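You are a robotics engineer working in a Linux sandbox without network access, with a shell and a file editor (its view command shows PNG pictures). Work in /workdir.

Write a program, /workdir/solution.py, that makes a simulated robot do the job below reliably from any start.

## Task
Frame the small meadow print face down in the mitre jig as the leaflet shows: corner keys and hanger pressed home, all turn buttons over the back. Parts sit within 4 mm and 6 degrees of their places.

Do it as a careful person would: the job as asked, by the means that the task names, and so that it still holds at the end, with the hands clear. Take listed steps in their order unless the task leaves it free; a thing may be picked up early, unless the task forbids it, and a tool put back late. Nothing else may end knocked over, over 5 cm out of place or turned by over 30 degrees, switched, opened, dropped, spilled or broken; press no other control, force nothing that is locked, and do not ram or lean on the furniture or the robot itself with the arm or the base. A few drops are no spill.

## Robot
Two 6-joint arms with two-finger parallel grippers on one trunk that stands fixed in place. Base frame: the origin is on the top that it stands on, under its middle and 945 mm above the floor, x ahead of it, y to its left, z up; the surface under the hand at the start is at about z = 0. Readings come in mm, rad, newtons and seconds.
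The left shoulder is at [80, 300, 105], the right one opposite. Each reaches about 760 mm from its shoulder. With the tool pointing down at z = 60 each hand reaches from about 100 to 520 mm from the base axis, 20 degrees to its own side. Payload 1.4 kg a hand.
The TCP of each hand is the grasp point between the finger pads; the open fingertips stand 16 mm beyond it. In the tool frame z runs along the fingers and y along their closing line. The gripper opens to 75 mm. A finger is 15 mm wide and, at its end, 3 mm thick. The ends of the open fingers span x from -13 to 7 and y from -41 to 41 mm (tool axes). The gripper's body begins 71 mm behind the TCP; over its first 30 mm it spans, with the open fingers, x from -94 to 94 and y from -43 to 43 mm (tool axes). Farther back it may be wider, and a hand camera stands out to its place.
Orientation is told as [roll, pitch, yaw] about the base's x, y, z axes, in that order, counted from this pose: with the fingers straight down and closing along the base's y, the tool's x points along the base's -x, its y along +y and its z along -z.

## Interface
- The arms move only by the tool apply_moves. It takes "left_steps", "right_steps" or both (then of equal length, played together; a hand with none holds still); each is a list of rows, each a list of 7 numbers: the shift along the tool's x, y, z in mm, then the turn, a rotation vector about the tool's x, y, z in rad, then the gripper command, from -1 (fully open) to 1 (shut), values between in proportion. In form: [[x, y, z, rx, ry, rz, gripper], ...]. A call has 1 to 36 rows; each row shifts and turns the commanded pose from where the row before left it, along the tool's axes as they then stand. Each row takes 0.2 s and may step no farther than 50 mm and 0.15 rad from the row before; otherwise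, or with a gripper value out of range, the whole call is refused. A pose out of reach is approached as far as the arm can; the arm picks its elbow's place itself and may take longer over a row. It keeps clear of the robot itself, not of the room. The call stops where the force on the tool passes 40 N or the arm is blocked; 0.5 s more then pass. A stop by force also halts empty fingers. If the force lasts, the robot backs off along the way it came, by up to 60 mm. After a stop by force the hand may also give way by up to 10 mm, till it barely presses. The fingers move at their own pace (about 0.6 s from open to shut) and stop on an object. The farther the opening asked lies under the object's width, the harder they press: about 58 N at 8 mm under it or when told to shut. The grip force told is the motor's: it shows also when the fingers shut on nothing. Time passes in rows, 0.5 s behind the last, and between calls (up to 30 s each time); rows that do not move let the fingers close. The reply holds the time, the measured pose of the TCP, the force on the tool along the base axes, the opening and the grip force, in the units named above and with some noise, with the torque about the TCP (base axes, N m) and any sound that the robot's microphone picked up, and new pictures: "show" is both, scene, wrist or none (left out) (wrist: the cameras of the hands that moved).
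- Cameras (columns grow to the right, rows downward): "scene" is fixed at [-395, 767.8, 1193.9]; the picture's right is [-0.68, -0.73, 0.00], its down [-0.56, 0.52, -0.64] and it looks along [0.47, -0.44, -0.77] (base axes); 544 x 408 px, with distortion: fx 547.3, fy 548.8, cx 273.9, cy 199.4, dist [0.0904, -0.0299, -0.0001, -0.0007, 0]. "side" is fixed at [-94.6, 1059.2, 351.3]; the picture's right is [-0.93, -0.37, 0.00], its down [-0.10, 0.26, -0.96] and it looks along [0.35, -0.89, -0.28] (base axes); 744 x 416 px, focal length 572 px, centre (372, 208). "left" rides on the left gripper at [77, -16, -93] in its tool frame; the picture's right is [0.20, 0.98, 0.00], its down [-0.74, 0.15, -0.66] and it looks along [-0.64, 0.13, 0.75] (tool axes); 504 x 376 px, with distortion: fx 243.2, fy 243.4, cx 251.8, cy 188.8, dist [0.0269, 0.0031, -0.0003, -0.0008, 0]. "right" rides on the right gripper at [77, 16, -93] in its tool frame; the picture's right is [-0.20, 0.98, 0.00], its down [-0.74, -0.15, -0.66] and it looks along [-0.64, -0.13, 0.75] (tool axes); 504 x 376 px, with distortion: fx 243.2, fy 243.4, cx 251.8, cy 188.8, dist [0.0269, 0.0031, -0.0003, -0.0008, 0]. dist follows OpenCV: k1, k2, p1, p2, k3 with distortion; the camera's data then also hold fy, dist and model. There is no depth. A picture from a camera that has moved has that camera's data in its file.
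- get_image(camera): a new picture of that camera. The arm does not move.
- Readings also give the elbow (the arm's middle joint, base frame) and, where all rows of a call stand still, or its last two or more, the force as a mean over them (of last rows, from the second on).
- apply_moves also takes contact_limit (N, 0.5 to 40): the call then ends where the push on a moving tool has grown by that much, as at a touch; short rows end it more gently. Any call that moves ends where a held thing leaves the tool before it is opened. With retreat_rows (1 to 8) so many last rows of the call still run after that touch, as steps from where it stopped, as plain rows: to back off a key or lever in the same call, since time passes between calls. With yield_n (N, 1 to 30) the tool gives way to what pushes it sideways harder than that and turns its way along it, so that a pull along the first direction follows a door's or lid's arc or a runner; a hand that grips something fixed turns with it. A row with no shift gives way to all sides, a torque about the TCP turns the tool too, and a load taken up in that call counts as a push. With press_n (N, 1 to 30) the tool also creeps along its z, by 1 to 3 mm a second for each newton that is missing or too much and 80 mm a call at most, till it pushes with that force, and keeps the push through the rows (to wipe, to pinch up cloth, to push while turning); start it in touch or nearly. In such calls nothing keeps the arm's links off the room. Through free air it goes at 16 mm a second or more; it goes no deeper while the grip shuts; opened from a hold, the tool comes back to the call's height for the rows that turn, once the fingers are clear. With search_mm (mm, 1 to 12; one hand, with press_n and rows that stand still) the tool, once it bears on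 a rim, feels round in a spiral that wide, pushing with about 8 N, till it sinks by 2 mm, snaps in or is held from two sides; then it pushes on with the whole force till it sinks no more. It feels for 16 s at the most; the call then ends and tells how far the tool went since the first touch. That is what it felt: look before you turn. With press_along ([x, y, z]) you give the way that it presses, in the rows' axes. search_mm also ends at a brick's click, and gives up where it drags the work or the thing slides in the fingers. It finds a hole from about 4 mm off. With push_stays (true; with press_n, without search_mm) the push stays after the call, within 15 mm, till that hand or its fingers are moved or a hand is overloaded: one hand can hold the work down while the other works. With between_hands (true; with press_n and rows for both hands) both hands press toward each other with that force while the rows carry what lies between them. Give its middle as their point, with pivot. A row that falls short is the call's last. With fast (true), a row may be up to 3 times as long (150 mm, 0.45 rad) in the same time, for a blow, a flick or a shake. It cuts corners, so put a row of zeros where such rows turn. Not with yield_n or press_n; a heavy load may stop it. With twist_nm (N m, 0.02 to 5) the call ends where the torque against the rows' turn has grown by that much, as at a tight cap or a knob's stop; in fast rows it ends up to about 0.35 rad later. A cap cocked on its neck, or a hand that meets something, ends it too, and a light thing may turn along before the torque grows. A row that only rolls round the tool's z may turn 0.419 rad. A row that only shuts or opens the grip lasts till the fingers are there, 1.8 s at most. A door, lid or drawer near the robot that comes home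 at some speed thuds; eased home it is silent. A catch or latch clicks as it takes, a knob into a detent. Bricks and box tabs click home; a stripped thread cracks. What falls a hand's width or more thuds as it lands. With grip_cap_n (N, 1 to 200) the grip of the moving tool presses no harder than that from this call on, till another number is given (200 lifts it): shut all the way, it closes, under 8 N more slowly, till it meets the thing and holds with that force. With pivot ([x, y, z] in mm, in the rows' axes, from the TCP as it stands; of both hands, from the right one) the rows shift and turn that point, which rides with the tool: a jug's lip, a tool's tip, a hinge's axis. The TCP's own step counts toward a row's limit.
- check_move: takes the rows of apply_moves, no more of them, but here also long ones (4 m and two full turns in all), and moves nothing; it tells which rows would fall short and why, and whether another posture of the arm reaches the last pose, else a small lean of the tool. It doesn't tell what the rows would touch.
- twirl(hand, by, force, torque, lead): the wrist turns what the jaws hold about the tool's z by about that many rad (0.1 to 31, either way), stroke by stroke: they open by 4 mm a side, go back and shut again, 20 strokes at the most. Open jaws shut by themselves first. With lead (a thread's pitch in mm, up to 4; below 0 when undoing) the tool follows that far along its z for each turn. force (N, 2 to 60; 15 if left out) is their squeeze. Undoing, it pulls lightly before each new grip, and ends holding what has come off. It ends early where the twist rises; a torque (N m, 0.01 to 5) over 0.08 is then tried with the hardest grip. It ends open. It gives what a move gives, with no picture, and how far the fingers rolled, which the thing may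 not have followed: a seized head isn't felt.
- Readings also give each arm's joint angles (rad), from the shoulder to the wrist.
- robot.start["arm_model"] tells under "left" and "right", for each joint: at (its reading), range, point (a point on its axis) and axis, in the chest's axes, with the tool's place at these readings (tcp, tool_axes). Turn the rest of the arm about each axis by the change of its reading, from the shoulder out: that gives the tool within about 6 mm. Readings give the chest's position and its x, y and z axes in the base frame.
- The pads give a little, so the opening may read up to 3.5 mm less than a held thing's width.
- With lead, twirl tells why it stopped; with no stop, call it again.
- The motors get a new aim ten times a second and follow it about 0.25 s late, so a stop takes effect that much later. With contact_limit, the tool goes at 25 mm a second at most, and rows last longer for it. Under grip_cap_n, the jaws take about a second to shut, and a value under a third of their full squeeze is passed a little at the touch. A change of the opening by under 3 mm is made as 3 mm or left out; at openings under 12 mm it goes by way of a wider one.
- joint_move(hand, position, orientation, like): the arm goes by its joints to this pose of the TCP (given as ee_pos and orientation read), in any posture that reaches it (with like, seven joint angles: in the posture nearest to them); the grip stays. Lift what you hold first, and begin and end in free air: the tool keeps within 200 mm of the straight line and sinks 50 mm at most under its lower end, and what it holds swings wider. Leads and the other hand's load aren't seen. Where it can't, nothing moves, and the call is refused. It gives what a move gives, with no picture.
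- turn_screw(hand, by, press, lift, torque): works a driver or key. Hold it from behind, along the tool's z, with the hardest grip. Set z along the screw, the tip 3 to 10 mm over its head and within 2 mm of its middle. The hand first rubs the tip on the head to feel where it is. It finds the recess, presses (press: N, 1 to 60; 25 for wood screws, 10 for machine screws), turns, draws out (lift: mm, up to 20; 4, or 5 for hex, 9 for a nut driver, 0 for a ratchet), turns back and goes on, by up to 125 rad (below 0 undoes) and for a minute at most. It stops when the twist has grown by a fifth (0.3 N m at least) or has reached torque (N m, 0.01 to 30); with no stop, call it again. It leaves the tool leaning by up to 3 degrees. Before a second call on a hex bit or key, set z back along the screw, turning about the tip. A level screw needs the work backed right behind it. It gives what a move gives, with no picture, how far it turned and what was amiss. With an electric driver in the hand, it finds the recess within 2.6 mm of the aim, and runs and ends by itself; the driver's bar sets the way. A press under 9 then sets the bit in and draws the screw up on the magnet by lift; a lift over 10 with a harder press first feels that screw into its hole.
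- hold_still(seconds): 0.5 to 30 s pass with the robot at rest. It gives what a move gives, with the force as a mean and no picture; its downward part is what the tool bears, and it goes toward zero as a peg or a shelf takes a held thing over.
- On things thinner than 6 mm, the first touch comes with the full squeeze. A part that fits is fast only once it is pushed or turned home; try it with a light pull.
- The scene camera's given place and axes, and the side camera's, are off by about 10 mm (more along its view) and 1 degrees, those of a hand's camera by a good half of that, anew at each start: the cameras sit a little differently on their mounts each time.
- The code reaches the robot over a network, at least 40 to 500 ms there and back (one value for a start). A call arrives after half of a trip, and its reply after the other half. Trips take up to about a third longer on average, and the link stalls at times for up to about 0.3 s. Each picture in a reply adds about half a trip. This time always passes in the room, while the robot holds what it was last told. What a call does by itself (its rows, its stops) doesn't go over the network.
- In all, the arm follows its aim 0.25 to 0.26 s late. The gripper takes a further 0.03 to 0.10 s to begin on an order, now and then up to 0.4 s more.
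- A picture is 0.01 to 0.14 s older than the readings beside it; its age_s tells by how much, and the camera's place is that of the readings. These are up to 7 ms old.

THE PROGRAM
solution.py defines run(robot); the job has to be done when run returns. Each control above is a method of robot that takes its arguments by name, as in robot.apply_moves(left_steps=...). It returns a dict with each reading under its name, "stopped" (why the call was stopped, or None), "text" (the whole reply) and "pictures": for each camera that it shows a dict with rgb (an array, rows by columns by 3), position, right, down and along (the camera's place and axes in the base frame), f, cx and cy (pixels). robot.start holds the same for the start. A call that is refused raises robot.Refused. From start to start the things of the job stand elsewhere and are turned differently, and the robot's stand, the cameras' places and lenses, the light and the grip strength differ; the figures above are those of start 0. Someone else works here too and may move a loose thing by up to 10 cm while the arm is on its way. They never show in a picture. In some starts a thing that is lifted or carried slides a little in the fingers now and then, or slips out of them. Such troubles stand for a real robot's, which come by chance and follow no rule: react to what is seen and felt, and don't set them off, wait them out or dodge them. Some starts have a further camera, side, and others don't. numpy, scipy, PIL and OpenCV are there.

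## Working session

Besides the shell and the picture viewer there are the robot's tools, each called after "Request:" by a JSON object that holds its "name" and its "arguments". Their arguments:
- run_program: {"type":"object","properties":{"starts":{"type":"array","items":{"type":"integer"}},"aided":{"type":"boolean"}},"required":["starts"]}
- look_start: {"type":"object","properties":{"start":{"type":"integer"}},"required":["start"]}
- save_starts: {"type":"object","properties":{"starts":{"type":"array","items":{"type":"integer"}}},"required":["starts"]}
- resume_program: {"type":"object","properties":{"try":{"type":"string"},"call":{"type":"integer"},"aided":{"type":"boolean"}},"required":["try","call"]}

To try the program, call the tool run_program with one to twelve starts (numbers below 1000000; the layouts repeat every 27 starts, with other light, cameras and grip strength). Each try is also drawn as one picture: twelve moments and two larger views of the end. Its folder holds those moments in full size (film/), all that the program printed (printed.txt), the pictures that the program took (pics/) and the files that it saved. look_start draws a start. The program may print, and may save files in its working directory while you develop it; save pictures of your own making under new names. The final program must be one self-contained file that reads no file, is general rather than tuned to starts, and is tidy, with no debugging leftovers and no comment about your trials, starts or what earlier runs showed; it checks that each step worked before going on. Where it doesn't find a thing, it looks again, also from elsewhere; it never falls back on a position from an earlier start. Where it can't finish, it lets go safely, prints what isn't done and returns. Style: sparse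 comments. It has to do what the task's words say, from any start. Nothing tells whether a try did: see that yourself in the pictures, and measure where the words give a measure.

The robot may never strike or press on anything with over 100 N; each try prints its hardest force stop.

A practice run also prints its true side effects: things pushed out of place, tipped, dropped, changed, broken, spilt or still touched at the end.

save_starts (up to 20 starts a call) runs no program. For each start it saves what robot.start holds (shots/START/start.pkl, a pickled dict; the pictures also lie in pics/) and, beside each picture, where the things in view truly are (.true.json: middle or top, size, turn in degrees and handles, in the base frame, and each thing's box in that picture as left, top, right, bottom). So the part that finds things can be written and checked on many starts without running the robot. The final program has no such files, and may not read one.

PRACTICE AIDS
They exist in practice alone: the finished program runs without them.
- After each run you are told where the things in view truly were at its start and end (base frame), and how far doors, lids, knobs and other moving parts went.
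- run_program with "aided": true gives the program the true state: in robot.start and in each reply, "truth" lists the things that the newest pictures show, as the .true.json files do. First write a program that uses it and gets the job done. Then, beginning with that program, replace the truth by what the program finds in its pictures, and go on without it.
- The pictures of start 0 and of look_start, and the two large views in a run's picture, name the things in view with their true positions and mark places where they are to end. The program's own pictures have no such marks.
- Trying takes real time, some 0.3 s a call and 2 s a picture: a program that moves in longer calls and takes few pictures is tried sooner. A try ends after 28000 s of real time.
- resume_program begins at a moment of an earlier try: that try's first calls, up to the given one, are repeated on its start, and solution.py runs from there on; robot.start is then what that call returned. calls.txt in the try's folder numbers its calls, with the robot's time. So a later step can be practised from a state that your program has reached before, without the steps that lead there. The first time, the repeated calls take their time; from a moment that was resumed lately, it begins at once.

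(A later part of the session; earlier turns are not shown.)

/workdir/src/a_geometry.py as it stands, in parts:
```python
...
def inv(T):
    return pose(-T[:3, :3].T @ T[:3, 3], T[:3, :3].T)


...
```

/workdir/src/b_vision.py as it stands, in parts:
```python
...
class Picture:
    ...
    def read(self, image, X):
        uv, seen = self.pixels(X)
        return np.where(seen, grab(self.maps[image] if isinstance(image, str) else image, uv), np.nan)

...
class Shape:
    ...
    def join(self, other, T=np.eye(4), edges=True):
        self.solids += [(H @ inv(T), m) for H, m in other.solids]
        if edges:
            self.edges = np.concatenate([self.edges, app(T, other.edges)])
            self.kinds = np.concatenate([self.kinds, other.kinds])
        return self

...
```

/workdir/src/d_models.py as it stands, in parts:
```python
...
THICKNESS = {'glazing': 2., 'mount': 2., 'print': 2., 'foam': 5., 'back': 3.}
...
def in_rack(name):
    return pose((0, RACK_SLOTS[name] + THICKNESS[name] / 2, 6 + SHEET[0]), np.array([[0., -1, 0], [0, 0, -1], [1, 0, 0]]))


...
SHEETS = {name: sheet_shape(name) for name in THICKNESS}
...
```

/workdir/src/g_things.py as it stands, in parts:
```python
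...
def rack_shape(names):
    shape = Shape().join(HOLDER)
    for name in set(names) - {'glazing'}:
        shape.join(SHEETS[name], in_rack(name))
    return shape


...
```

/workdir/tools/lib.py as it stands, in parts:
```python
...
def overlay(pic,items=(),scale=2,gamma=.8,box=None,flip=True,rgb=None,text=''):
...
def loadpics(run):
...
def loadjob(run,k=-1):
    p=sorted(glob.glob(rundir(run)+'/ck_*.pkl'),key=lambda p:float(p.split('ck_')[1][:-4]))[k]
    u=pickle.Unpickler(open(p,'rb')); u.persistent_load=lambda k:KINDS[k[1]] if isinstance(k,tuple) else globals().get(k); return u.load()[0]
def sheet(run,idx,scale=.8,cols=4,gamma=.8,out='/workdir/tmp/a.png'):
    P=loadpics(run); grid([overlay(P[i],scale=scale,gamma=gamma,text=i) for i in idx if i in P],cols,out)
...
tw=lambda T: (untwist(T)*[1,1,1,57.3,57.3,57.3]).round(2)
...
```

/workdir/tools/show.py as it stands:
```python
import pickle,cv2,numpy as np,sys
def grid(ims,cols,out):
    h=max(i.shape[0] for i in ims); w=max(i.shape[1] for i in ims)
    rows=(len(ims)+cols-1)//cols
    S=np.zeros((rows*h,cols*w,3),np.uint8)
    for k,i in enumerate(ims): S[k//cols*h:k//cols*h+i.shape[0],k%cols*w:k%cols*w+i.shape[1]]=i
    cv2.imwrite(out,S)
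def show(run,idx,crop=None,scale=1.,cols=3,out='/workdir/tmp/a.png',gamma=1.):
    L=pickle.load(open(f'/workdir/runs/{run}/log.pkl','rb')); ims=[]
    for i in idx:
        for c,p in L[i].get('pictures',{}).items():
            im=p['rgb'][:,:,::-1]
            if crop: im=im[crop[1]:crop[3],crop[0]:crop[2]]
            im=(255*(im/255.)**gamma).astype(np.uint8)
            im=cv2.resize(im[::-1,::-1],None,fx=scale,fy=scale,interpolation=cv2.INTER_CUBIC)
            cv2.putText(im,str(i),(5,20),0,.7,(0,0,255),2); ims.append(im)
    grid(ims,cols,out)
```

```bash
cd /workdir; cat src/b_vision.py src/z_dev.py; cat tools/lib.py
```

```text
# ---------------------------------------------------------------- pictures and model fitting

def grab(im, uv):
    shape = uv.shape[:-1]
    uv = uv.reshape(shape[0], -1, 2).astype(np.float32)
    out = cv2.remap(im, uv[..., 0], uv[..., 1], cv2.INTER_LINEAR, borderMode=cv2.BORDER_REPLICATE)
    return out.reshape(shape + im.shape[2:])


def covered(D, balls):
    """Which rays from the origin meet one of these balls (x, y, z, radius)."""
    C = balls[:, :3]
    return (D @ C.T / norm(D, axis=-1)[..., None] > np.sqrt(np.maximum((C * C).sum(1) - balls[:, 3] ** 2, 0))).any(-1)


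class Picture:
    """A hand camera's picture, with maps of how much each pixel looks like each material."""

    def __init__(self, data, mount, opening, T=np.eye(4)):
        self.f = np.array([data['f'], data.get('fy', data['f'])])
        self.c = np.array([data['cx'], data['cy']])
        self.k = np.array(data.get('dist', np.zeros(5)), float)
        self.T, self.mount, self.opening = T, mount, opening
        self.im = data['rgb'].astype(np.float32)
        self.size = np.array(self.im.shape[1::-1])
        own = self.hand_mask()
        grey = np.median(self.im[cv2.erode(own, np.ones((15, 15))) > 0], 0) + 4
        self.hidden = cv2.dilate(own, np.ones((7, 7))).astype(np.float32)
        smooth = (cv2.GaussianBlur(self.im, (0, 0), .7) + 4) * grey.mean() / grey * [.985, .985, 1.03]
        r, g, b = np.log(smooth).transpose(2, 0, 1).astype(np.float32)
        self.red, self.warm, self.light = r - g, g - b, g - np.log(grey.mean())
        yellow = np.maximum(ramp(g - b, .42, .62) * ramp(r - g, .62, .52), ramp(g - b - 1.5 * abs(r - g), .1, .2)) * ramp(r - g, -.15, -.05)
        self.maps = {
            'blue': ramp(b - r, .2, .36),
            'yellow': yellow,
            'wood': ramp(r - g - .7 * np.clip(g - b, -.06, .1), .075, .155) * (1 - yellow),
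            'finger': ramp(self.light, .62, .42) * ramp(np.hypot(r - g, g - b + .04), .2, .12),
        }
        self.maps['solid'] = self.maps['wood'] + yellow

    def project(self, X):
        x, y = X[..., 0] / X[..., 2], X[..., 1] / X[..., 2]
        r, k = np.minimum(x * x + y * y, 3), self.k
        g = 1 + r * (k[0] + r * (k[1] + r * k[4]))
        return np.stack([x * g + 2 * k[2] * x * y + k[3] * (r + 2 * x * x),
                         y * g + k[2] * (r + 2 * y * y) + 2 * k[3] * x * y], -1) * self.f + self.c

    def ray(self, uv):
        uv = np.asarray(uv, float)
        X = np.concatenate([(uv - self.c) / self.f, np.ones(uv.shape[:-1] + (1,))], -1)
        for _ in range(4):
            X[..., :2] += (uv - self.project(X)) / self.f
        return X

    def on_level(self, uv, z):
        d = self.ray(uv) @ self.T[:3, :3].T
        return self.T[:3, 3] + d * ((z - self.T[2, 3]) / np.minimum(d[..., 2:], -1e-3))

    def pixels(self, X):
        """Pixels of points in the base frame, and which of them are in sight."""
        C = app(inv(self.T), X)
        front = C[..., 2] > 15
        C[..., 2] = np.maximum(C[..., 2], 15)
        uv = self.project(C)
        return uv, front & (uv > 3).all(-1) & (uv < self.size - 4).all(-1) & (grab(self.hidden, uv) < .5)

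    def read(self, image, X):
        uv, seen = self.pixels(X)
        return np.where(seen, grab(self.maps[image] if isinstance(image, str) else image, uv), np.nan)

    def hand_mask(self):
        mask = np.zeros(self.im.shape[:2], np.uint8)
        parts = [(P + [0, self.opening / 2, 0]) * [1, s, 1] for P in FINGER_PARTS for s in (1, -1)]
        parts.append(np.array([(x, y, z) for x, z in ((9, -58), (9, -90), (-60, -58), (-60, -100))
                               for y in (-self.opening / 2 - 27, self.opening / 2 + 27)]))
        for P in parts:
            uv = self.project(app(inv(self.mount), P))
            cv2.fillConvexPoly(mask, cv2.convexHull(uv.round().astype(np.int32)), 1)
        return mask

    def hide(self, balls):
        D = self.ray(np.stack(np.meshgrid(np.arange(2, self.size[0], 4), np.arange(2, self.size[1], 4)), -1))
        mask = covered(D, moved(inv(self.T), balls)).astype(np.float32)
        self.hidden = np.maximum(self.hidden, cv2.resize(mask, tuple(self.size)))

    def blobs(self, material, least):
        mask = (self.maps[material] > .5) & (self.hidden < .5)
        n, labels, stats, _ = cv2.connectedComponentsWithStats(mask.astype(np.uint8))
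        return [np.argwhere(labels == i)[:, ::-1].astype(float) for i in range(1, n) if stats[i, 4] >= least]


def hull(V):
    e = ConvexHull(V).equations
    return e[np.unique(e.round(4), axis=0, return_index=True)[1]]


def cast(H, origin, D, grow=0.):
    """Distance along each ray to a convex solid."""
    d = D @ H[:, :3].T
    t = -(H[:, :3] @ origin + H[:, 3] - grow) / np.where(abs(d) < 1e-9, 1e-9, d)
    near, far = np.where(d < 0, t, -np.inf).max(-1), np.where(d >= 0, t, np.inf).min(-1)
    return np.where((near < far) & (near > 0), near, np.inf)


def ring(points, z):
    return [(x, y, z) for x, y in points]


def rect(x0, x1, y0, y1, inset=0.):
    (x0, x1), (y0, y1) = sorted((x0, x1)), sorted((y0, y1))
    return [(x0 + inset, y0 + inset), (x1 - inset, y0 + inset), (x1 - inset, y1 - inset), (x0 + inset, y1 - inset)]


def circle(r, x=0., y=0., n=16):
    return [(x + r * np.cos(a), y + r * np.sin(a)) for a in np.arange(n) * 2 * np.pi / n]


def prism(points, z0, z1):
    return ring(points, z0), ring(points, z1)


class Shape:
    """Convex solids of known materials; their outlines are what is matched in pictures."""

    def __init__(self):
        self.edges, self.kinds, self.solids = np.zeros((0, 2, 3)), np.array([], str), []

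    def add(self, material, *rings, edges=True):
        rings = [np.array(r, float) for r in rings]
        self.solids.append((hull(np.vstack(rings)), material))
        if edges:
            E = [(r[i - 1], r[i]) for r in rings for i in range(len(r))]
            E += [pair for a, b in zip(rings, rings[1:]) for pair in zip(a, b)]
            self.edges = np.concatenate([self.edges, [e for e in E if norm(e[1] - e[0]) > .1]])
            self.kinds = np.concatenate([self.kinds, [material] * (len(self.edges) - len(self.kinds))])
        return self

    def join(self, other, T=np.eye(4), edges=True):
        self.solids += [(H @ inv(T), m) for H, m in other.solids]
        if edges:
            self.edges = np.concatenate([self.edges, app(T, other.edges)])
            self.kinds = np.concatenate([self.kinds, other.kinds])
        return self

    def among(self, T, others):
        """This shape at T, together with the solids of other (shape, pose) pairs that may hide it."""
        scene = Shape().join(self)
        for shape, at in others:
            scene.join(shape, inv(T) @ at, False)
        return scene

    def seen_material(self, T, D):
        """Material met by camera rays D; T takes the shape into the camera's frame."""
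        origin, D = inv(T)[:3, 3], D @ T[:3, :3]
        depth = [cast(H, origin, D) for H, _ in self.solids] + [np.full(len(D), 1e9)]
        return np.array([m for _, m in self.solids] + ['none'])[np.argmin(depth, 0)]

    def outline(self, pic, T, gap=3.):
        """Visible points where a material ends: points, pixels, outward normals, their edges' numbers."""
        ends = app(T, self.edges)
        ends[..., 2] = np.maximum(ends[..., 2], 15)
        count = np.clip(norm(pic.project(ends[:, 1]) - pic.project(ends[:, 0]), axis=1) / gap, 1, 100).astype(int)
        i = np.repeat(np.arange(len(count)), count)
        t = np.concatenate([(np.arange(n) + .5) / n for n in count])
        along = self.edges[i, 1] - self.edges[i, 0]
        X = self.edges[i, 0] + along * t[:, None]
        C = app(T, X)
        C[:, 2] = np.maximum(C[:, 2], 1)
        uv = pic.project(C)
        d = pic.project(C + along @ T[:3, :3].T * 1e-4) - uv
        N = d[:, ::-1] * [1, -1] / (norm(d, axis=1)[:, None] + 1e-12)
        ok = (C[:, 2] > 15) & (uv > 4).all(1) & (uv < pic.size - 5).all(1) & (grab(pic.hidden, uv) < .5)
        origin = inv(T)[:3, 3]
        depth = norm(X - origin, axis=1)
        for H, _ in self.solids:
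            ok[ok] = cast(H, origin, (X[ok] - origin) / depth[ok, None], -.03) > depth[ok] - .4
        X, uv, N, i = X[ok], uv[ok], N[ok], i[ok]
        a, b, far_a, far_b = [self.seen_material(T, pic.ray(uv + k * N)) == self.kinds[i] for k in (-.3, .3, -2, 2)]
        ok = (a != b) & (far_a == a) & (far_b == b)
        return X[ok], uv[ok], (N * np.where(a, 1, -1)[:, None])[ok], i[ok]


def find_edges(pic, uv, N, kinds, reach, avoid_hand=True):
    """Seeks along each normal for the step at which the material ends."""
    ks = np.arange(-reach - 3, reach + 3.01, .5)
    P = uv[:, None] + ks[None, :, None] * N[:, None]
    side = N[:, None, ::-1] * [1, -1]
    colour = (grab(pic.im, P) + grab(pic.im, P + side) + grab(pic.im, P - side)) / 3
    step = norm(colour[:, 8:-4] - colour[:, 4:-8], axis=2)
    inside = np.zeros(P.shape[:2], np.float32)
    for kind in set(kinds):
        inside[kinds == kind] = grab(pic.maps[kind], P[kinds == kind]) if kind in pic.maps else -.1 * ks
    score = np.sqrt(step) * np.clip(inside[:, 2:-10] - inside[:, 11:-1], 0, 1) * np.exp(-.5 * (ks[6:-6] / reach) ** 2)
    if avoid_hand:
        score *= grab(pic.hidden, P[:, 6:-6]) < .5
    score[:, 1:-1] *= (step[:, 1:-1] >= step[:, 2:]) & (step[:, 1:-1] > step[:, :-2])
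    k, j = score[:, 1:-1].argmax(1) + 1, np.arange(len(uv))
    a, b, c = step[j, k - 1], step[j, k], step[j, k + 1]
    offset = ks[6:-6][k] + np.clip(.25 * (a - c) / np.minimum(a - 2 * b + c, -1e-6), -.5, .5)
    return score[j, k] > 1.3, uv + offset[:, None] * N


class Fit:
    """Pose of a shape in some pictures; slack is the expected error in x, y, z (mm) and about them (degrees)."""

    def __init__(self, pics, shape, T, slack, reaches=(10, 6, 3, 2)):
        slack = np.r_[slack[:3], rad(slack[3:])]
        free = slack > 0
        x = np.zeros(free.sum())
        self.T, self.share, self.count = T, 0., 0

        def posed(x):
            v = np.zeros(6)
            v[free] = x
            return T @ twist(v)

        for reach in reaches:
            found, sought, met, weights = [], [], [], []
            for pic in pics:
                X, uv, N, i = shape.outline(pic, inv(pic.T) @ posed(x))
                if len(X):
                    kinds = shape.kinds[i]
                    ok, at = find_edges(pic, uv, N, kinds, reach)
                    weights += list(1 / (.1 * np.bincount(i[ok])[i[ok]] + .2))  # the points of one edge err together
                    found.append((pic, inv(pic.T), X[ok], N[ok], at[ok]))
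                    sought += list(kinds)
                    met += list(kinds[ok])
            if sum(len(f[2]) for f in found) < 8:
                self.share, self.count = 0., 0
                return

            def errors(x):
                P = posed(x)
                return np.concatenate([((pic.project(app(C @ P, X)) - at) * N).sum(1) for pic, C, X, N, at in found])

            x, r, self.information = robust_fit(errors, x, reach / 4, slack[free], weights=np.array(weights))
            self.T, self.count = posed(x), int((abs(r) < 1).sum())
            met = np.array(met)[abs(r) < 1]
            self.share = min([self.count / len(sought)] + [((met == k).sum() + 8) / sought.count(k) + .1 for k in set(sought)])


def best_fit(pics, shape, starts, slack, reaches=(6, 4, 3, 2), good=.85):
    """The first good fit from these starting poses, or else the best."""
    best = None
    for T in starts:
        fit = Fit(pics, shape, T, slack, reaches)
        best = fit if best is None or fit.share > best.share + .02 else best
        if best.share > good:
            break
    return best


# ---------------------------------------------------------------- the gripper as its camera sees it

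FINGER_OUTER = np.array([(5.2, 3.67, 12.1), (5.4, 7.49, -10.4), (5.4, 8.59, -14.4), (5.7, 17.86, -37), (5.2, 24, -50.8)])
FINGER_INNER = np.array([(3.5, .56, 15.2), (-5.7, .6, 15.5), (-9.5, .59, 11.9), (-18.7, .5, .9), (-34.5, 1.56, -16.6),
                         (-50.3, 2.6, -34.7)])
FINGER_PARTS = [np.array([(5.5, 0, 16), (-6, 0, 16), (5.5, 3, 16), (-6, 3, 16), (5.5, 0, -14), (5.5, 8.6, -14),
                          (-32, 1, -14), (-32, 6, -14)]),
                np.array([(5.5, 0, -14), (5.5, 8.6, -14), (-32, 1, -14), (5.5, 1, -62), (5.5, 25, -62), (5.5, 24, -50),
                          (-72, 3, -58)])]
TIP = 16.


def nominal_mount(side):
    along = np.array([-.644, .133 * side, .753])
    right = np.array([along[1], -along[0], 0]) / norm(along[:2])
    along /= norm(along)
    return pose((77, -16 * side, -93), np.stack([right, np.cross(along, right), along], 1))


def fit_mount(pics, side):
    """The camera's pose on the gripper, from the outlines of the empty fingers."""
    x, t = np.zeros(6), (np.arange(12)[:, None] + .5) / 12
    for reach in (45, 30, 20, 10, 5, 3, 2):
        found, T = [], inv(nominal_mount(side) @ twist(x))
        for pic, sign, (line, out) in itertools.product(pics, (1, -1), ((FINGER_OUTER, 1), (FINGER_INNER, -1))):
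            line = (line + [0, pic.opening / 2, 0]) * [1, sign, 1]
            X = np.vstack([a + (b - a) * t for a, b in zip(line, line[1:])])
            uv = pic.project(app(T, X))
            d = pic.project(app(T, X + np.repeat(np.diff(line, axis=0), len(t), 0) * 1e-3)) - uv
            N = d[:, ::-1] * [1, -1] / norm(d, axis=1)[:, None]
            N *= np.sign(N[:, :1]) * sign * out
            ok, at = find_edges(pic, uv, N, np.full(len(X), 'finger'), reach, False)
            ok &= (at > 2).all(1) & (at < pic.size - 3).all(1)
            found.append((pic, X[ok], N[ok], at[ok]))

        def errors(x):
            T = inv(nominal_mount(side) @ twist(x))
            return np.concatenate([((pic.project(app(T, X)) - at) * N).sum(1) for pic, X, N, at in found])

        x, r, H = robust_fit(errors, x, reach / 4, np.r_[[6.] * 3, [.015] * 3] / max(1, reach / 5))
    return nominal_mount(side) @ twist(x), (abs(r) < 1).sum() / (216 * len(pics))


# ---------------------------------------------------------------- development harness
import pickle, glob, os, io, traceback, time as _time
np.set_printoptions(precision=2, suppress=True, linewidth=170)
_log = open('log.txt', 'w', buffering=1)
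_S = dict(calls=0, pics=0, job=None)
def say(*a): print(f"[{_S['calls']} p{_S['pics']}]", *[round(x, 2) if isinstance(x, float) else x for x in a], file=_log)
def tw(T): return untwist(T) * [1, 1, 1, 57.3, 57.3, 57.3]
class _Proxy:
    def __init__(s, r): s.r = r; s.start = r.start; s.Refused = r.Refused
    def __getattr__(s, n):
        f = getattr(s.r, n)
        def g(**k):
            _S['calls'] += 1
            try: r = f(**k)
            except s.Refused as e:
                say('REFUSED', n, e); raise
            odd = {a: b for a, b in r.items() if b and not any(w in a for w in ('ee_pos', 'orientation', 'force', 'torque', 'opening', 'joint', 'elbow', 'chest', 'text', 'time', 'pictures', 'truth'))}
            if odd: say('ODD', n, {a: b for a, b in k.items() if 'steps' not in a}, str(odd)[:400])
            return r
        return g
_look = Arm.look
def _logged_look(self):
    pic = _look(self); _S['pics'] += 1
    if _S['pics'] > _S.get('most', 999): raise RuntimeError('too many pictures')
    d = dict(pic.data); d['rgb'] = cv2.imencode('.png', d['rgb'])[1]
    with open('pics.pkl', 'ab') as f: pickle.dump((_S['pics'], self.side, d, pic.mount, pic.opening, pic.T, self.q, self.way), f)
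    return pic
Arm.look = _logged_look
class _Keep:
    def __init__(s, data): s.data = data
class _P(pickle.Pickler):
    def persistent_id(s, o):
        if isinstance(o, _Proxy): return 'robot'
        if isinstance(o, type) and globals().get(o.__name__) is o and o.__module__ == _P.__module__: return o.__name__
        if isinstance(o, Kind): return ('kind', o.name)
def checkpoint(job, name):
    job.call('hold_still', seconds=.5)
    for a in job.arms: a.picture = _Keep(a.picture.data)
    with open(f"ck_{job.reply['time']:.1f}.pkl", 'wb') as f: _P(f).dump((job, _S['calls']))
    say('CHECKPOINT', name, 't', job.reply['time'])
def restore(robot):
    for p in sorted(glob.glob("/workdir/runs/*/ck_*.pkl"))[::-1]:
        if abs(float(p.split('ck_')[1][:-4]) - robot.start['time']) > 2.5: continue
        u = pickle.Unpickler(open(p, 'rb')); u.persistent_load = lambda k: robot if k == 'robot' else KINDS[k[1]] if isinstance(k, tuple) else globals().get(k)
        job, n = u.load()
        if 'left_ee_pos' not in robot.start or norm(np.array(job.reply['left_ee_pos']) - robot.start['left_ee_pos']) + norm(np.array(job.reply['right_ee_pos']) - robot.start['right_ee_pos']) < 2:
            _S['calls'] = n; say('restored', p); return job
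    raise RuntimeError('no checkpoint at %s' % robot.start['time'])
def dev_run(robot, cls, body):
    robot = _Proxy(robot); t = _time.time(); c = _time.process_time()
    job = restore(robot) if robot.start['time'] > 0 else cls(robot)
    _S['job'] = job
    try: body(job)
    except Exception:
        say(traceback.format_exc()); print(traceback.format_exc().strip().split(chr(10))[-1][-100:])
    say('END real', _time.time() - t, 'cpu', _time.process_time() - c)
import glob,pickle,sys,json,time
sys.path[:0]=['/workdir/tools']
for _f in sorted(glob.glob('/workdir/src/[a-y]_*.py')): exec(compile(open(_f).read(),_f,'exec'))
np.set_printoptions(precision=2, suppress=True, linewidth=170)
from show import grid
def overlay(pic,items=(),scale=2,gamma=.8,box=None,flip=True,rgb=None,text=''):
    src=np.clip(pic.im if rgb is None else rgb,0,255)
    im=cv2.resize((255*(src[:,:,::-1]/255)**gamma).astype(np.uint8),None,fx=scale,fy=scale,interpolation=cv2.INTER_CUBIC)
    for shape,T in items:
        uv=shape.outline(pic,inv(pic.T)@T,gap=3/scale*1.5)[1] if isinstance(shape,Shape) else pic.pixels(app(T,shape))[0]
        for u in (uv+.5)*scale-.5:
            if 0<=u[0]<im.shape[1]-1 and 0<=u[1]<im.shape[0]-1: im[int(u[1]+.5),int(u[0]+.5)]=(0,255,0)
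    if box is not None:
        if len(box)==2:
            c=pic.pixels(np.array([box[0]],float))[0][0]; h=box[1]; c=np.clip(c,h,pic.size-h); box=[c[0]-h,c[1]-h,c[0]+h,c[1]+h]
        b=(np.array(box)*scale).astype(int); im=im[b[1]:b[3],b[0]:b[2]]
    im=np.ascontiguousarray(im[::-1,::-1] if flip else im)
    if text: cv2.putText(im,str(text),(4,18),0,.6,(0,0,255),2)
    return im
def mapview(pic):
    m=pic.maps; return (m['blue'][...,None]*[0,0,255]+m['yellow'][...,None]*[255,255,0]+m['wood'][...,None]*[200,0,0]+m['finger'][...,None]*[0,110,0]+pic.hidden[...,None]*[40,40,40]).astype(np.float32)
def qof(r,c): return joints_for(1 if c=='left' else -1,pose(r[c+'_ee_pos'],Rotation.from_euler('xyz',r[c+'_orientation']).as_matrix()@DOWN))
def oldpics(run,cal='006_start4'):
    xs,Jg,mounts,_=pickle.load(open('/workdir/tmp/cal.pkl','rb'))[cal]; L=pickle.load(open(f'/workdir/runs/{run}/log.pkl','rb')); out={}
    for i,r in enumerate(L):
        for c,d in r.get('pictures',{}).items():
            sd=1 if c=='left' else -1; q=qof(r,c)
            out[i]=Picture(d,mounts[sd],r[c+'_opening'],Calibration(sd,xs[sd]).pose(q,np.clip((q-qof(L[i-1],c))/.002,-1,1))@mounts[sd])
    return out,Jg
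def rectify(pic,T,x0,x1,y0,y1,res,gamma=.7,ticks=5):
    X,Y=np.meshgrid(np.arange(x0,x1,res),np.arange(y1,y0,-res)); uv=pic.pixels(app(T,np.stack([X,Y,0*X],-1)))[0].astype(np.float32)
    im=cv2.remap(pic.im,uv[...,0],uv[...,1],cv2.INTER_CUBIC); im=(255*(np.clip(im[:,:,::-1],0,255)/255)**gamma).astype(np.uint8)
    if ticks:
        for x in np.arange(np.ceil(x0/ticks)*ticks,x1,ticks):
            for y in np.arange(np.ceil(y0/ticks)*ticks,y1,ticks): cv2.circle(im,(int((x-x0)/res+.5),int((y1-y)/res+.5)),2 if x==0 or y==0 else 1,(0,255,0),-1)
    return im
def shapefit(make,P,names,views,reaches=(4,3,2,2),slack=(3,3,3,2,2,2),sig=2.):
    """views: [pics,T]; make(P) must keep its edges in order."""
    P=np.array(P,float); sig=np.ones(len(P))*sig
    for reach in reaches:
        S=make(P); dE=[(make(P+e*.01).edges-S.edges)/.01 for e in np.eye(len(P))]; A=np.diag(1/sig**2); B=np.zeros(len(P)); al=[]
        for v in views:
            v[1]=Fit(v[0],S,v[1],slack,(reach,reach)).T; T=v[1]; Js=[];Jp=[];R=[]
            for pic in v[0]:
                C=inv(pic.T)@T; X,uv,N,k=S.outline(pic,C,2.); k=S.kinds[k]
                if not len(X): continue
                ok,at=find_edges(pic,uv,N,k,reach); X,N,at=X[ok],N[ok],at[ok]
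                a=S.edges[:,0]; d=S.edges[:,1]-a; t=np.clip(((X[:,None]-a)*d).sum(2)/(d*d).sum(1),0,1); i=norm(a+t[...,None]*d-X[:,None],axis=2).argmin(1); t=t[np.arange(len(i)),i][:,None]
                f=lambda C,X:((pic.project(app(C,X))-at)*N).sum(1); r=f(C,X); R.append(r)
                Jp.append(np.stack([(f(C@twist(e*1e-4),X)-r)/1e-4 for e in np.eye(6)],1)); Js.append(np.stack([(f(C,X+.01*(D[i,0]*(1-t)+D[i,1]*t))-r)/.01 for D in dE],1))
            if not R: continue
            r=np.concatenate(R); w=np.sqrt(1/(1+(r/(reach/4))**2))[:,None]; Jp=np.vstack(Jp)*w; Js=np.vstack(Js)*w; s=np.r_[slack[:3],rad(slack[3:])]+1e-6
            Hp=Jp.T@Jp+np.diag(1/s**2); K=Js.T@Jp@np.linalg.inv(Hp); A+=Js.T@Js-K@Jp.T@Js; B+=Js.T@(r*w[:,0])-K@Jp.T@(r*w[:,0]); al.append(r)
        P=P-np.linalg.solve(A,B); al=np.concatenate(al)
    print(len(al),'med',np.median(abs(al)).round(3),dict(zip(names.split(),P.round(2).tolist())),'sd',np.sqrt(np.diag(np.linalg.inv(A))).round(2))
    return P
def rundir(run):
    import os
    return f'/workdir/runs/{run}' if os.path.isdir(f'/workdir/runs/{run}') else sorted(glob.glob(f'/workdir/runs/{run}*'))[0]
def loadpics(run):
    run=rundir(run); out={}
    class Lazy(dict):
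        def __getitem__(s,i):
            n,side,d,m,o,T,q,way=dict.__getitem__(s,i); d=dict(d); d['rgb']=cv2.imdecode(d['rgb'],1); p=Picture(d,m,o,T); p.side,p.q,p.way,p.data=side,q,way,d; return p
    out=Lazy()
    with open(run+'/pics.pkl','rb') as f:
        while True:
            try: x=pickle.load(f); out[x[0]]=x
            except EOFError: return out
def loadjob(run,k=-1):
    p=sorted(glob.glob(rundir(run)+'/ck_*.pkl'),key=lambda p:float(p.split('ck_')[1][:-4]))[k]
    u=pickle.Unpickler(open(p,'rb')); u.persistent_load=lambda k:KINDS[k[1]] if isinstance(k,tuple) else globals().get(k); return u.load()[0]
def sheet(run,idx,scale=.8,cols=4,gamma=.8,out='/workdir/tmp/a.png'):
    P=loadpics(run); grid([overlay(P[i],scale=scale,gamma=gamma,text=i) for i in idx if i in P],cols,out)
def truth(start):
    out=[]
    for f in glob.glob(f'/workdir/shots/{start if start<30 else start%27}/pics/*.true.json'):
        t=json.load(open(f))
        for x in (t if isinstance(t,list) else t['things']):
            k=x.get('centre')
            if not any(y['name']==x['name'] and y.get('centre')==k for y in out): out.append(x)
    return out
def rehide(p,job):
    a=job.left if p.side>0 else job.right
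    for x in job.arms: x.load=None
    p.hide(a.balls(p.q)[-14:]); return p
def near_truth(t,start):
    c=app(t.T,(np.mean(t.kind.extent[:2]),0,0)); b=min((x for x in truth(start) if 'size' in x),key=lambda x:norm(np.array(x['centre'][:2])-c[:2]))
    return b['name'],(c[:2]-b['centre'][:2]).round(1),round(wrap(yaw_of(t.T)-b['yaw']),1)
class _Keep: pass
say=lambda *a:None
tw=lambda T: (untwist(T)*[1,1,1,57.3,57.3,57.3]).round(2)
checkpoint=say
def edgeview(p,shape,T,reach,box,scale=4,gamma=.6):
    X,uv,N,k=shape.outline(p,inv(p.T)@T); ok,at=find_edges(p,uv,N,shape.kinds[k],reach)
    im=overlay(p,[],scale=scale,gamma=gamma,flip=False)
    for u,a,o in zip(uv,at,ok):
        u=((u+.5)*scale).astype(int); a=((a+.5)*scale).astype(int)
        cv2.circle(im,tuple(u),1,(0,255,0) if o else (255,0,255),-1)
        if o: cv2.line(im,tuple(u),tuple(a),(0,0,255),1)
    b=np.array(box)*scale
    return np.ascontiguousarray(im[b[1]:b[3],b[0]:b[2]][::-1,::-1])
```

Request:
{"name": "resume_program", "arguments": {"try": "017_start10", "call": 395, "aided": true}}

```text
start 10: the program ran to its end; ended at 693 s after 44 calls; force stops 0; side effects: kf glazing is still touched; picture: runs/018_start10/film.png
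truly, at the start (base frame, mm): long walnut moulding middle [299.0, 358.0, 11.0], turned 2.0 degrees; short walnut moulding middle [367.0, 502.0, 11.0], turned 1.0 degrees; long walnut moulding middle [466.0, 614.0, 11.0], turned -147.0 degrees; short walnut moulding middle [386.0, 427.0, 11.0], turned 1.0 degrees; acrylic glazing middle [468.0, -203.0, 70.0], turned 0.0 degrees; window mount middle [468.0, -273.0, 70.0], turned 1.0 degrees; small meadow print middle [468.0, -167.0, 70.0], turned 0.0 degrees; foam filler sheet middle [468.0, -240.0, 70.0], turned 0.0 degrees; hardboard back middle [469.0, -314.0, 70.0], turned 1.0 degrees; dovetail key middle [132.0, 68.0, 8.0], turned -35.0 degrees; dovetail key middle [381.0, -386.0, 8.0], turned -65.0 degrees; dovetail key middle [226.0, -284.0, 8.0], turned -92.0 degrees; second turn button middle [348.0, 362.0, 26.0], turned to 0.0 degrees (shut 0.0, open 110.0); slotted sheet holder middle [468.0, -240.0, 13.0], turned -89.0 degrees; sixth turn button middle [396.0, 430.0, 26.0], turned to 0.0 degrees (shut 0.0, open 110.0); first turn button middle [270.0, 359.0, 26.0], turned to 0.0 degrees (shut 0.0, open 110.0)
truly, at the end (base frame, mm): long walnut moulding middle [374.0, 114.0, 23.0], turned 90.0 degrees; short walnut moulding middle [300.0, 214.0, 23.0], turned 180.0 degrees; long walnut moulding middle [226.0, 115.0, 23.0], turned -90.0 degrees; short walnut moulding middle [300.0, 15.0, 23.0], turned 0.0 degrees; acrylic glazing middle [301.0, 111.0, 84.0], turned -90.0 degrees; window mount middle [468.0, -273.0, 70.0], turned 1.0 degrees; small meadow print middle [468.0, -166.0, 70.0], turned 0.0 degrees; foam filler sheet middle [468.0, -240.0, 70.0], turned 0.0 degrees; hardboard back middle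 [469.0, -314.0, 70.0], turned 1.0 degrees; dovetail key middle [374.0, 14.0, 28.0], turned 89.0 degrees; dovetail key middle [225.0, 215.0, 28.0], turned -89.0 degrees; dovetail key middle [374.0, 215.0, 28.0], turned 180.0 degrees; press-on hanger middle [363.0, -74.0, 5.0], turned 38.0 degrees; third turn button middle [290.0, 212.0, 38.0], turned to 0.0 degrees (shut 0.0, open 110.0); second turn button middle [372.0, 164.0, 38.0], turned to 0.0 degrees (shut 0.0, open 110.0); sixth turn button middle [310.0, 17.0, 38.0], turned to 0.0 degrees (shut 0.0, open 110.0)
truly, parts that move: second turn button turns from 0 (shut) to 110 (open) degrees: 0 at the start, 0 to 0 on the way, 0 at the end; sixth turn button turns from 0 (shut) to 110 (open) degrees: 0 at the start, 0 to 0 on the way, 0 at the end; first turn button turns from 0 (shut) to 110 (open) degrees: 0 at the start, 0 to 0 on the way, 0 at the end; fifth turn button turns from 0 (shut) to 110 (open) degrees: 0 at the start, 0 to 0 on the way, 0 at the end; third turn button turns from 0 (shut) to 110 (open) degrees: 0 at the start, 0 to 0 on the way, 0 at the end
```

```bash
cd /workdir; cat runs/018_start10/log.txt | cut -c1-260; cat > tmp/v.py <<'E'
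exec(open('tools/lib.py').read())
P=loadpics('018_start10'); print(list(P.keys()))
sheet('018_start10',list(P.keys()),scale=1.4,cols=2)
E
rm -f tmp/a.png; python tmp/v.py
```

```text
[396 p0] restored /workdir/runs/017_start10/ck_612.8.pkl
[396 p0] draw glazing 8 {3: 4.0, 4: 4.533333333333333, 8: 3.25, 9: 3.783333333333333, 13: 3.575, 14: 4.108333333333333}
[400 p1] rack 0.38 273 [ 1.97  0.5  -0.3  -0.16 -0.23 -0.33]
[403 p2] draw glazing 8 {3: 4.0, 4: 4.533333333333333, 8: 3.25, 9: 3.783333333333333, 13: 3.575, 14: 4.108333333333333}
[406 p3] rack 0.56 283 [-1.9   0.48 -2.62 -0.57 -0.06  0.22]
[412 p3] grip 1.0 [ 2.46  0.11  2.78  0.22  0.77 -0.16]
[413 p3] handover 31.84 [313.44  98.79 245.5 ]
[423 p3] taken 1.0 1.0 [-0.51  0.27 -0.1  -0.58 -0.11 -0.05] [ 0.9 -0.3  0.8] [-1.1 -2.6 -0.3]
[426 p3] CHECKPOINT handed glazing t 668.0
[433 p4] anchor 0.86 130 [ 0.24 -0.27 -0.2  -0.04 -0.04 -0.05]
[433 p4] sheet 0.96 126 [ 2.52 -4.23 -0.19  0.1  -0.26  0.49]
[434 p4] CHECKPOINT hover glazing t 686.3
[437 p5] anchor 0.98 118 [ 0.35 -0.41  0.09 -0.04 -0.02  0.06]
[440 p6] anchor 0.75 24 [-0.89  0.02 -0.32  0.    0.   -0.  ]
[440 p6] END real 66.78 cpu 8.41
[1, 2, 3, 4, 5, 6]
```

View /workdir/tmp/a.png

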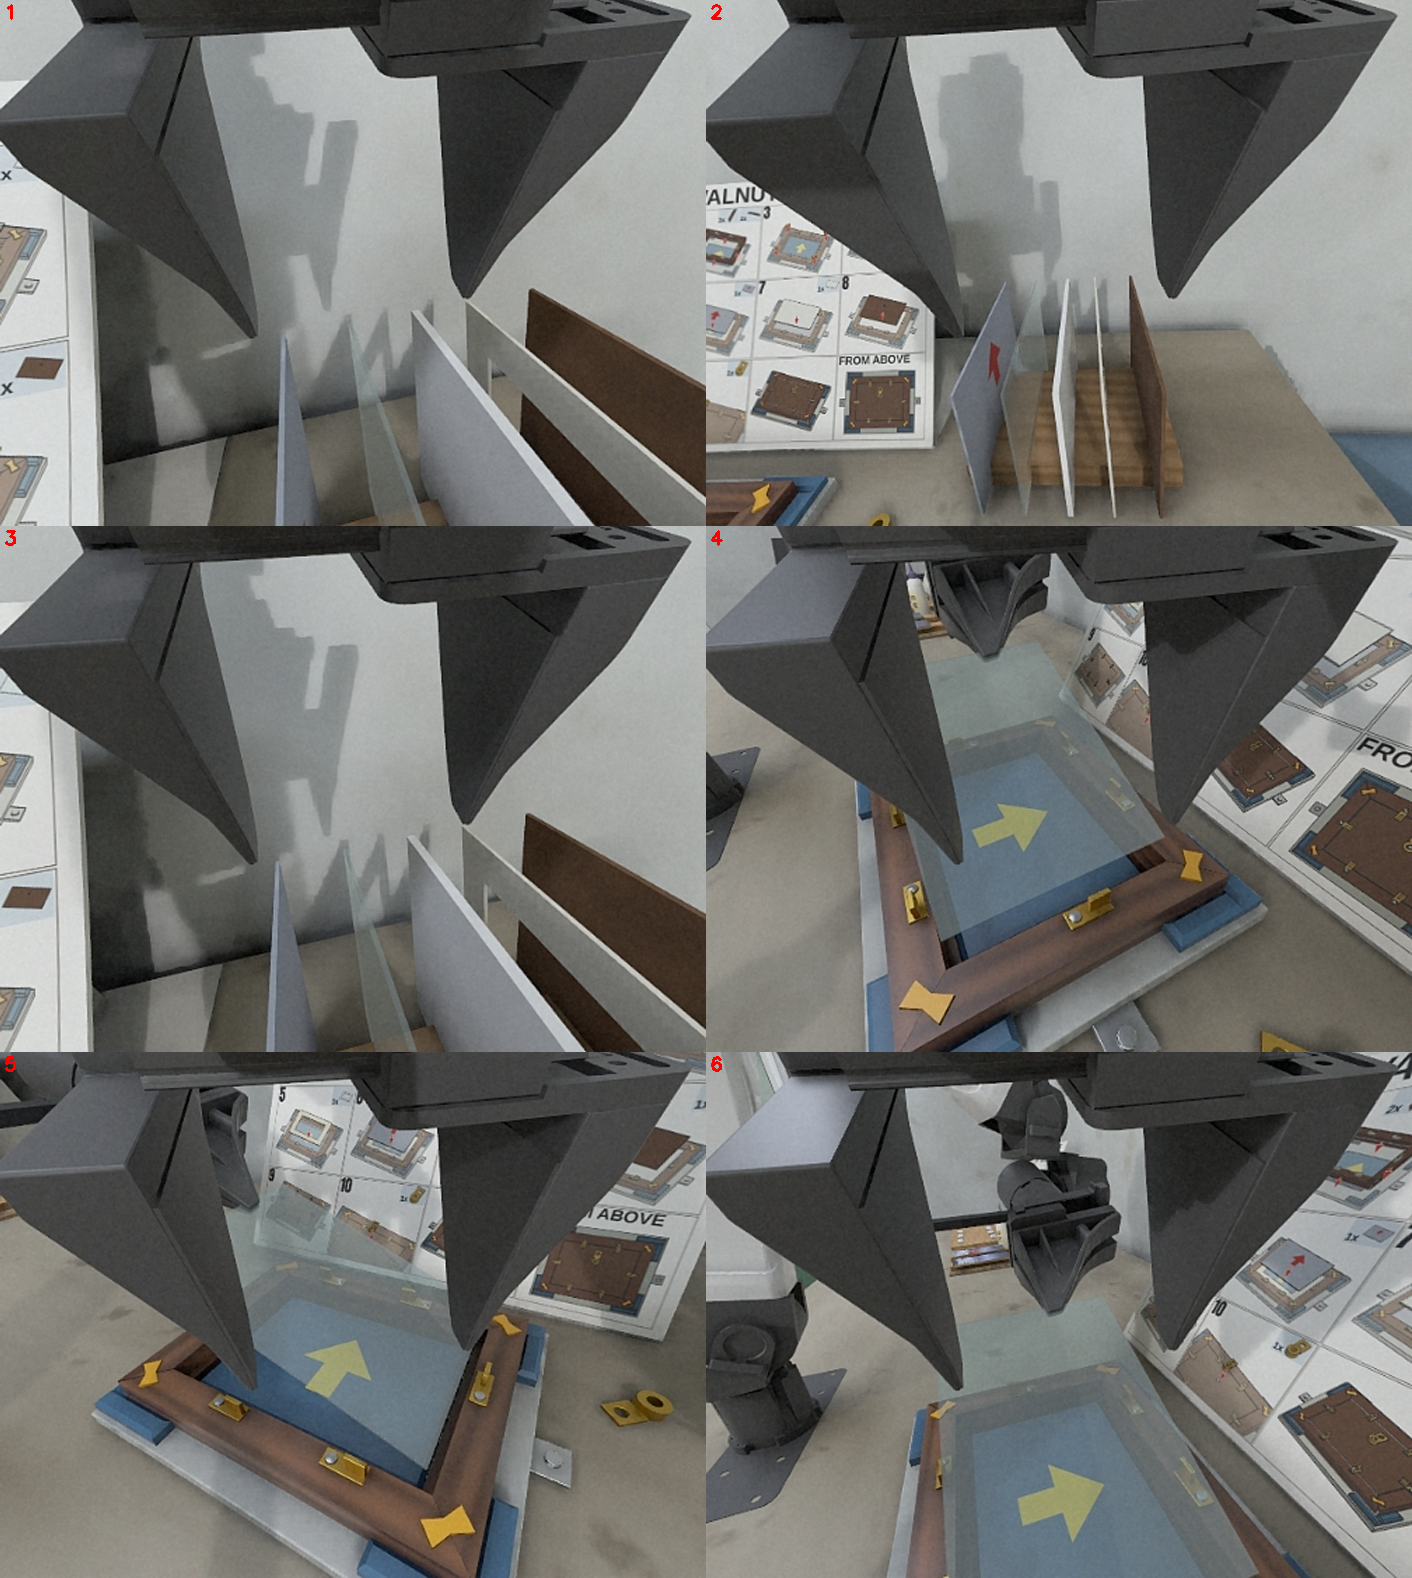

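```bash
cd /workdir; cat > tmp/v.py <<'E'
exec(open('tools/lib.py').read())
P=loadpics('018_start10'); job=loadjob('018_start10')
names=list(THICKNESS)
S=rack_shape(names).join(SHEETS['glazing'],in_rack('glazing'))
print(tw(job.rack))
T=job.left.T@job.left.hold
print(tw(T), tw(inv(job.left.hold)))
ims=[overlay(P[3],[(S,job.rack)],scale=2.6,box=[110,0,504,200])[::1], overlay(P[2],[(S,job.rack)],scale=2.6,box=[110,0,504,200]),overlay(P[4],[(SHEETS['glazing'],T)],scale=2.6,box=[60,0,454,320])]
ims[0]=overlay(P[3],[(S,job.rack)],scale=2.6,box=[0,0,394,200])
grid(ims,1,'tmp/a.png')
E
rm -f tmp/a.png; python tmp/v.py
```

```text
[ 467.66 -239.44   -1.31    0.      0.      0.1 ]
[300.78 111.93  83.08  22.68  -0.37  -0.03] [  22.59   96.39    0.93   -8.49  123.39 -123.56]
```

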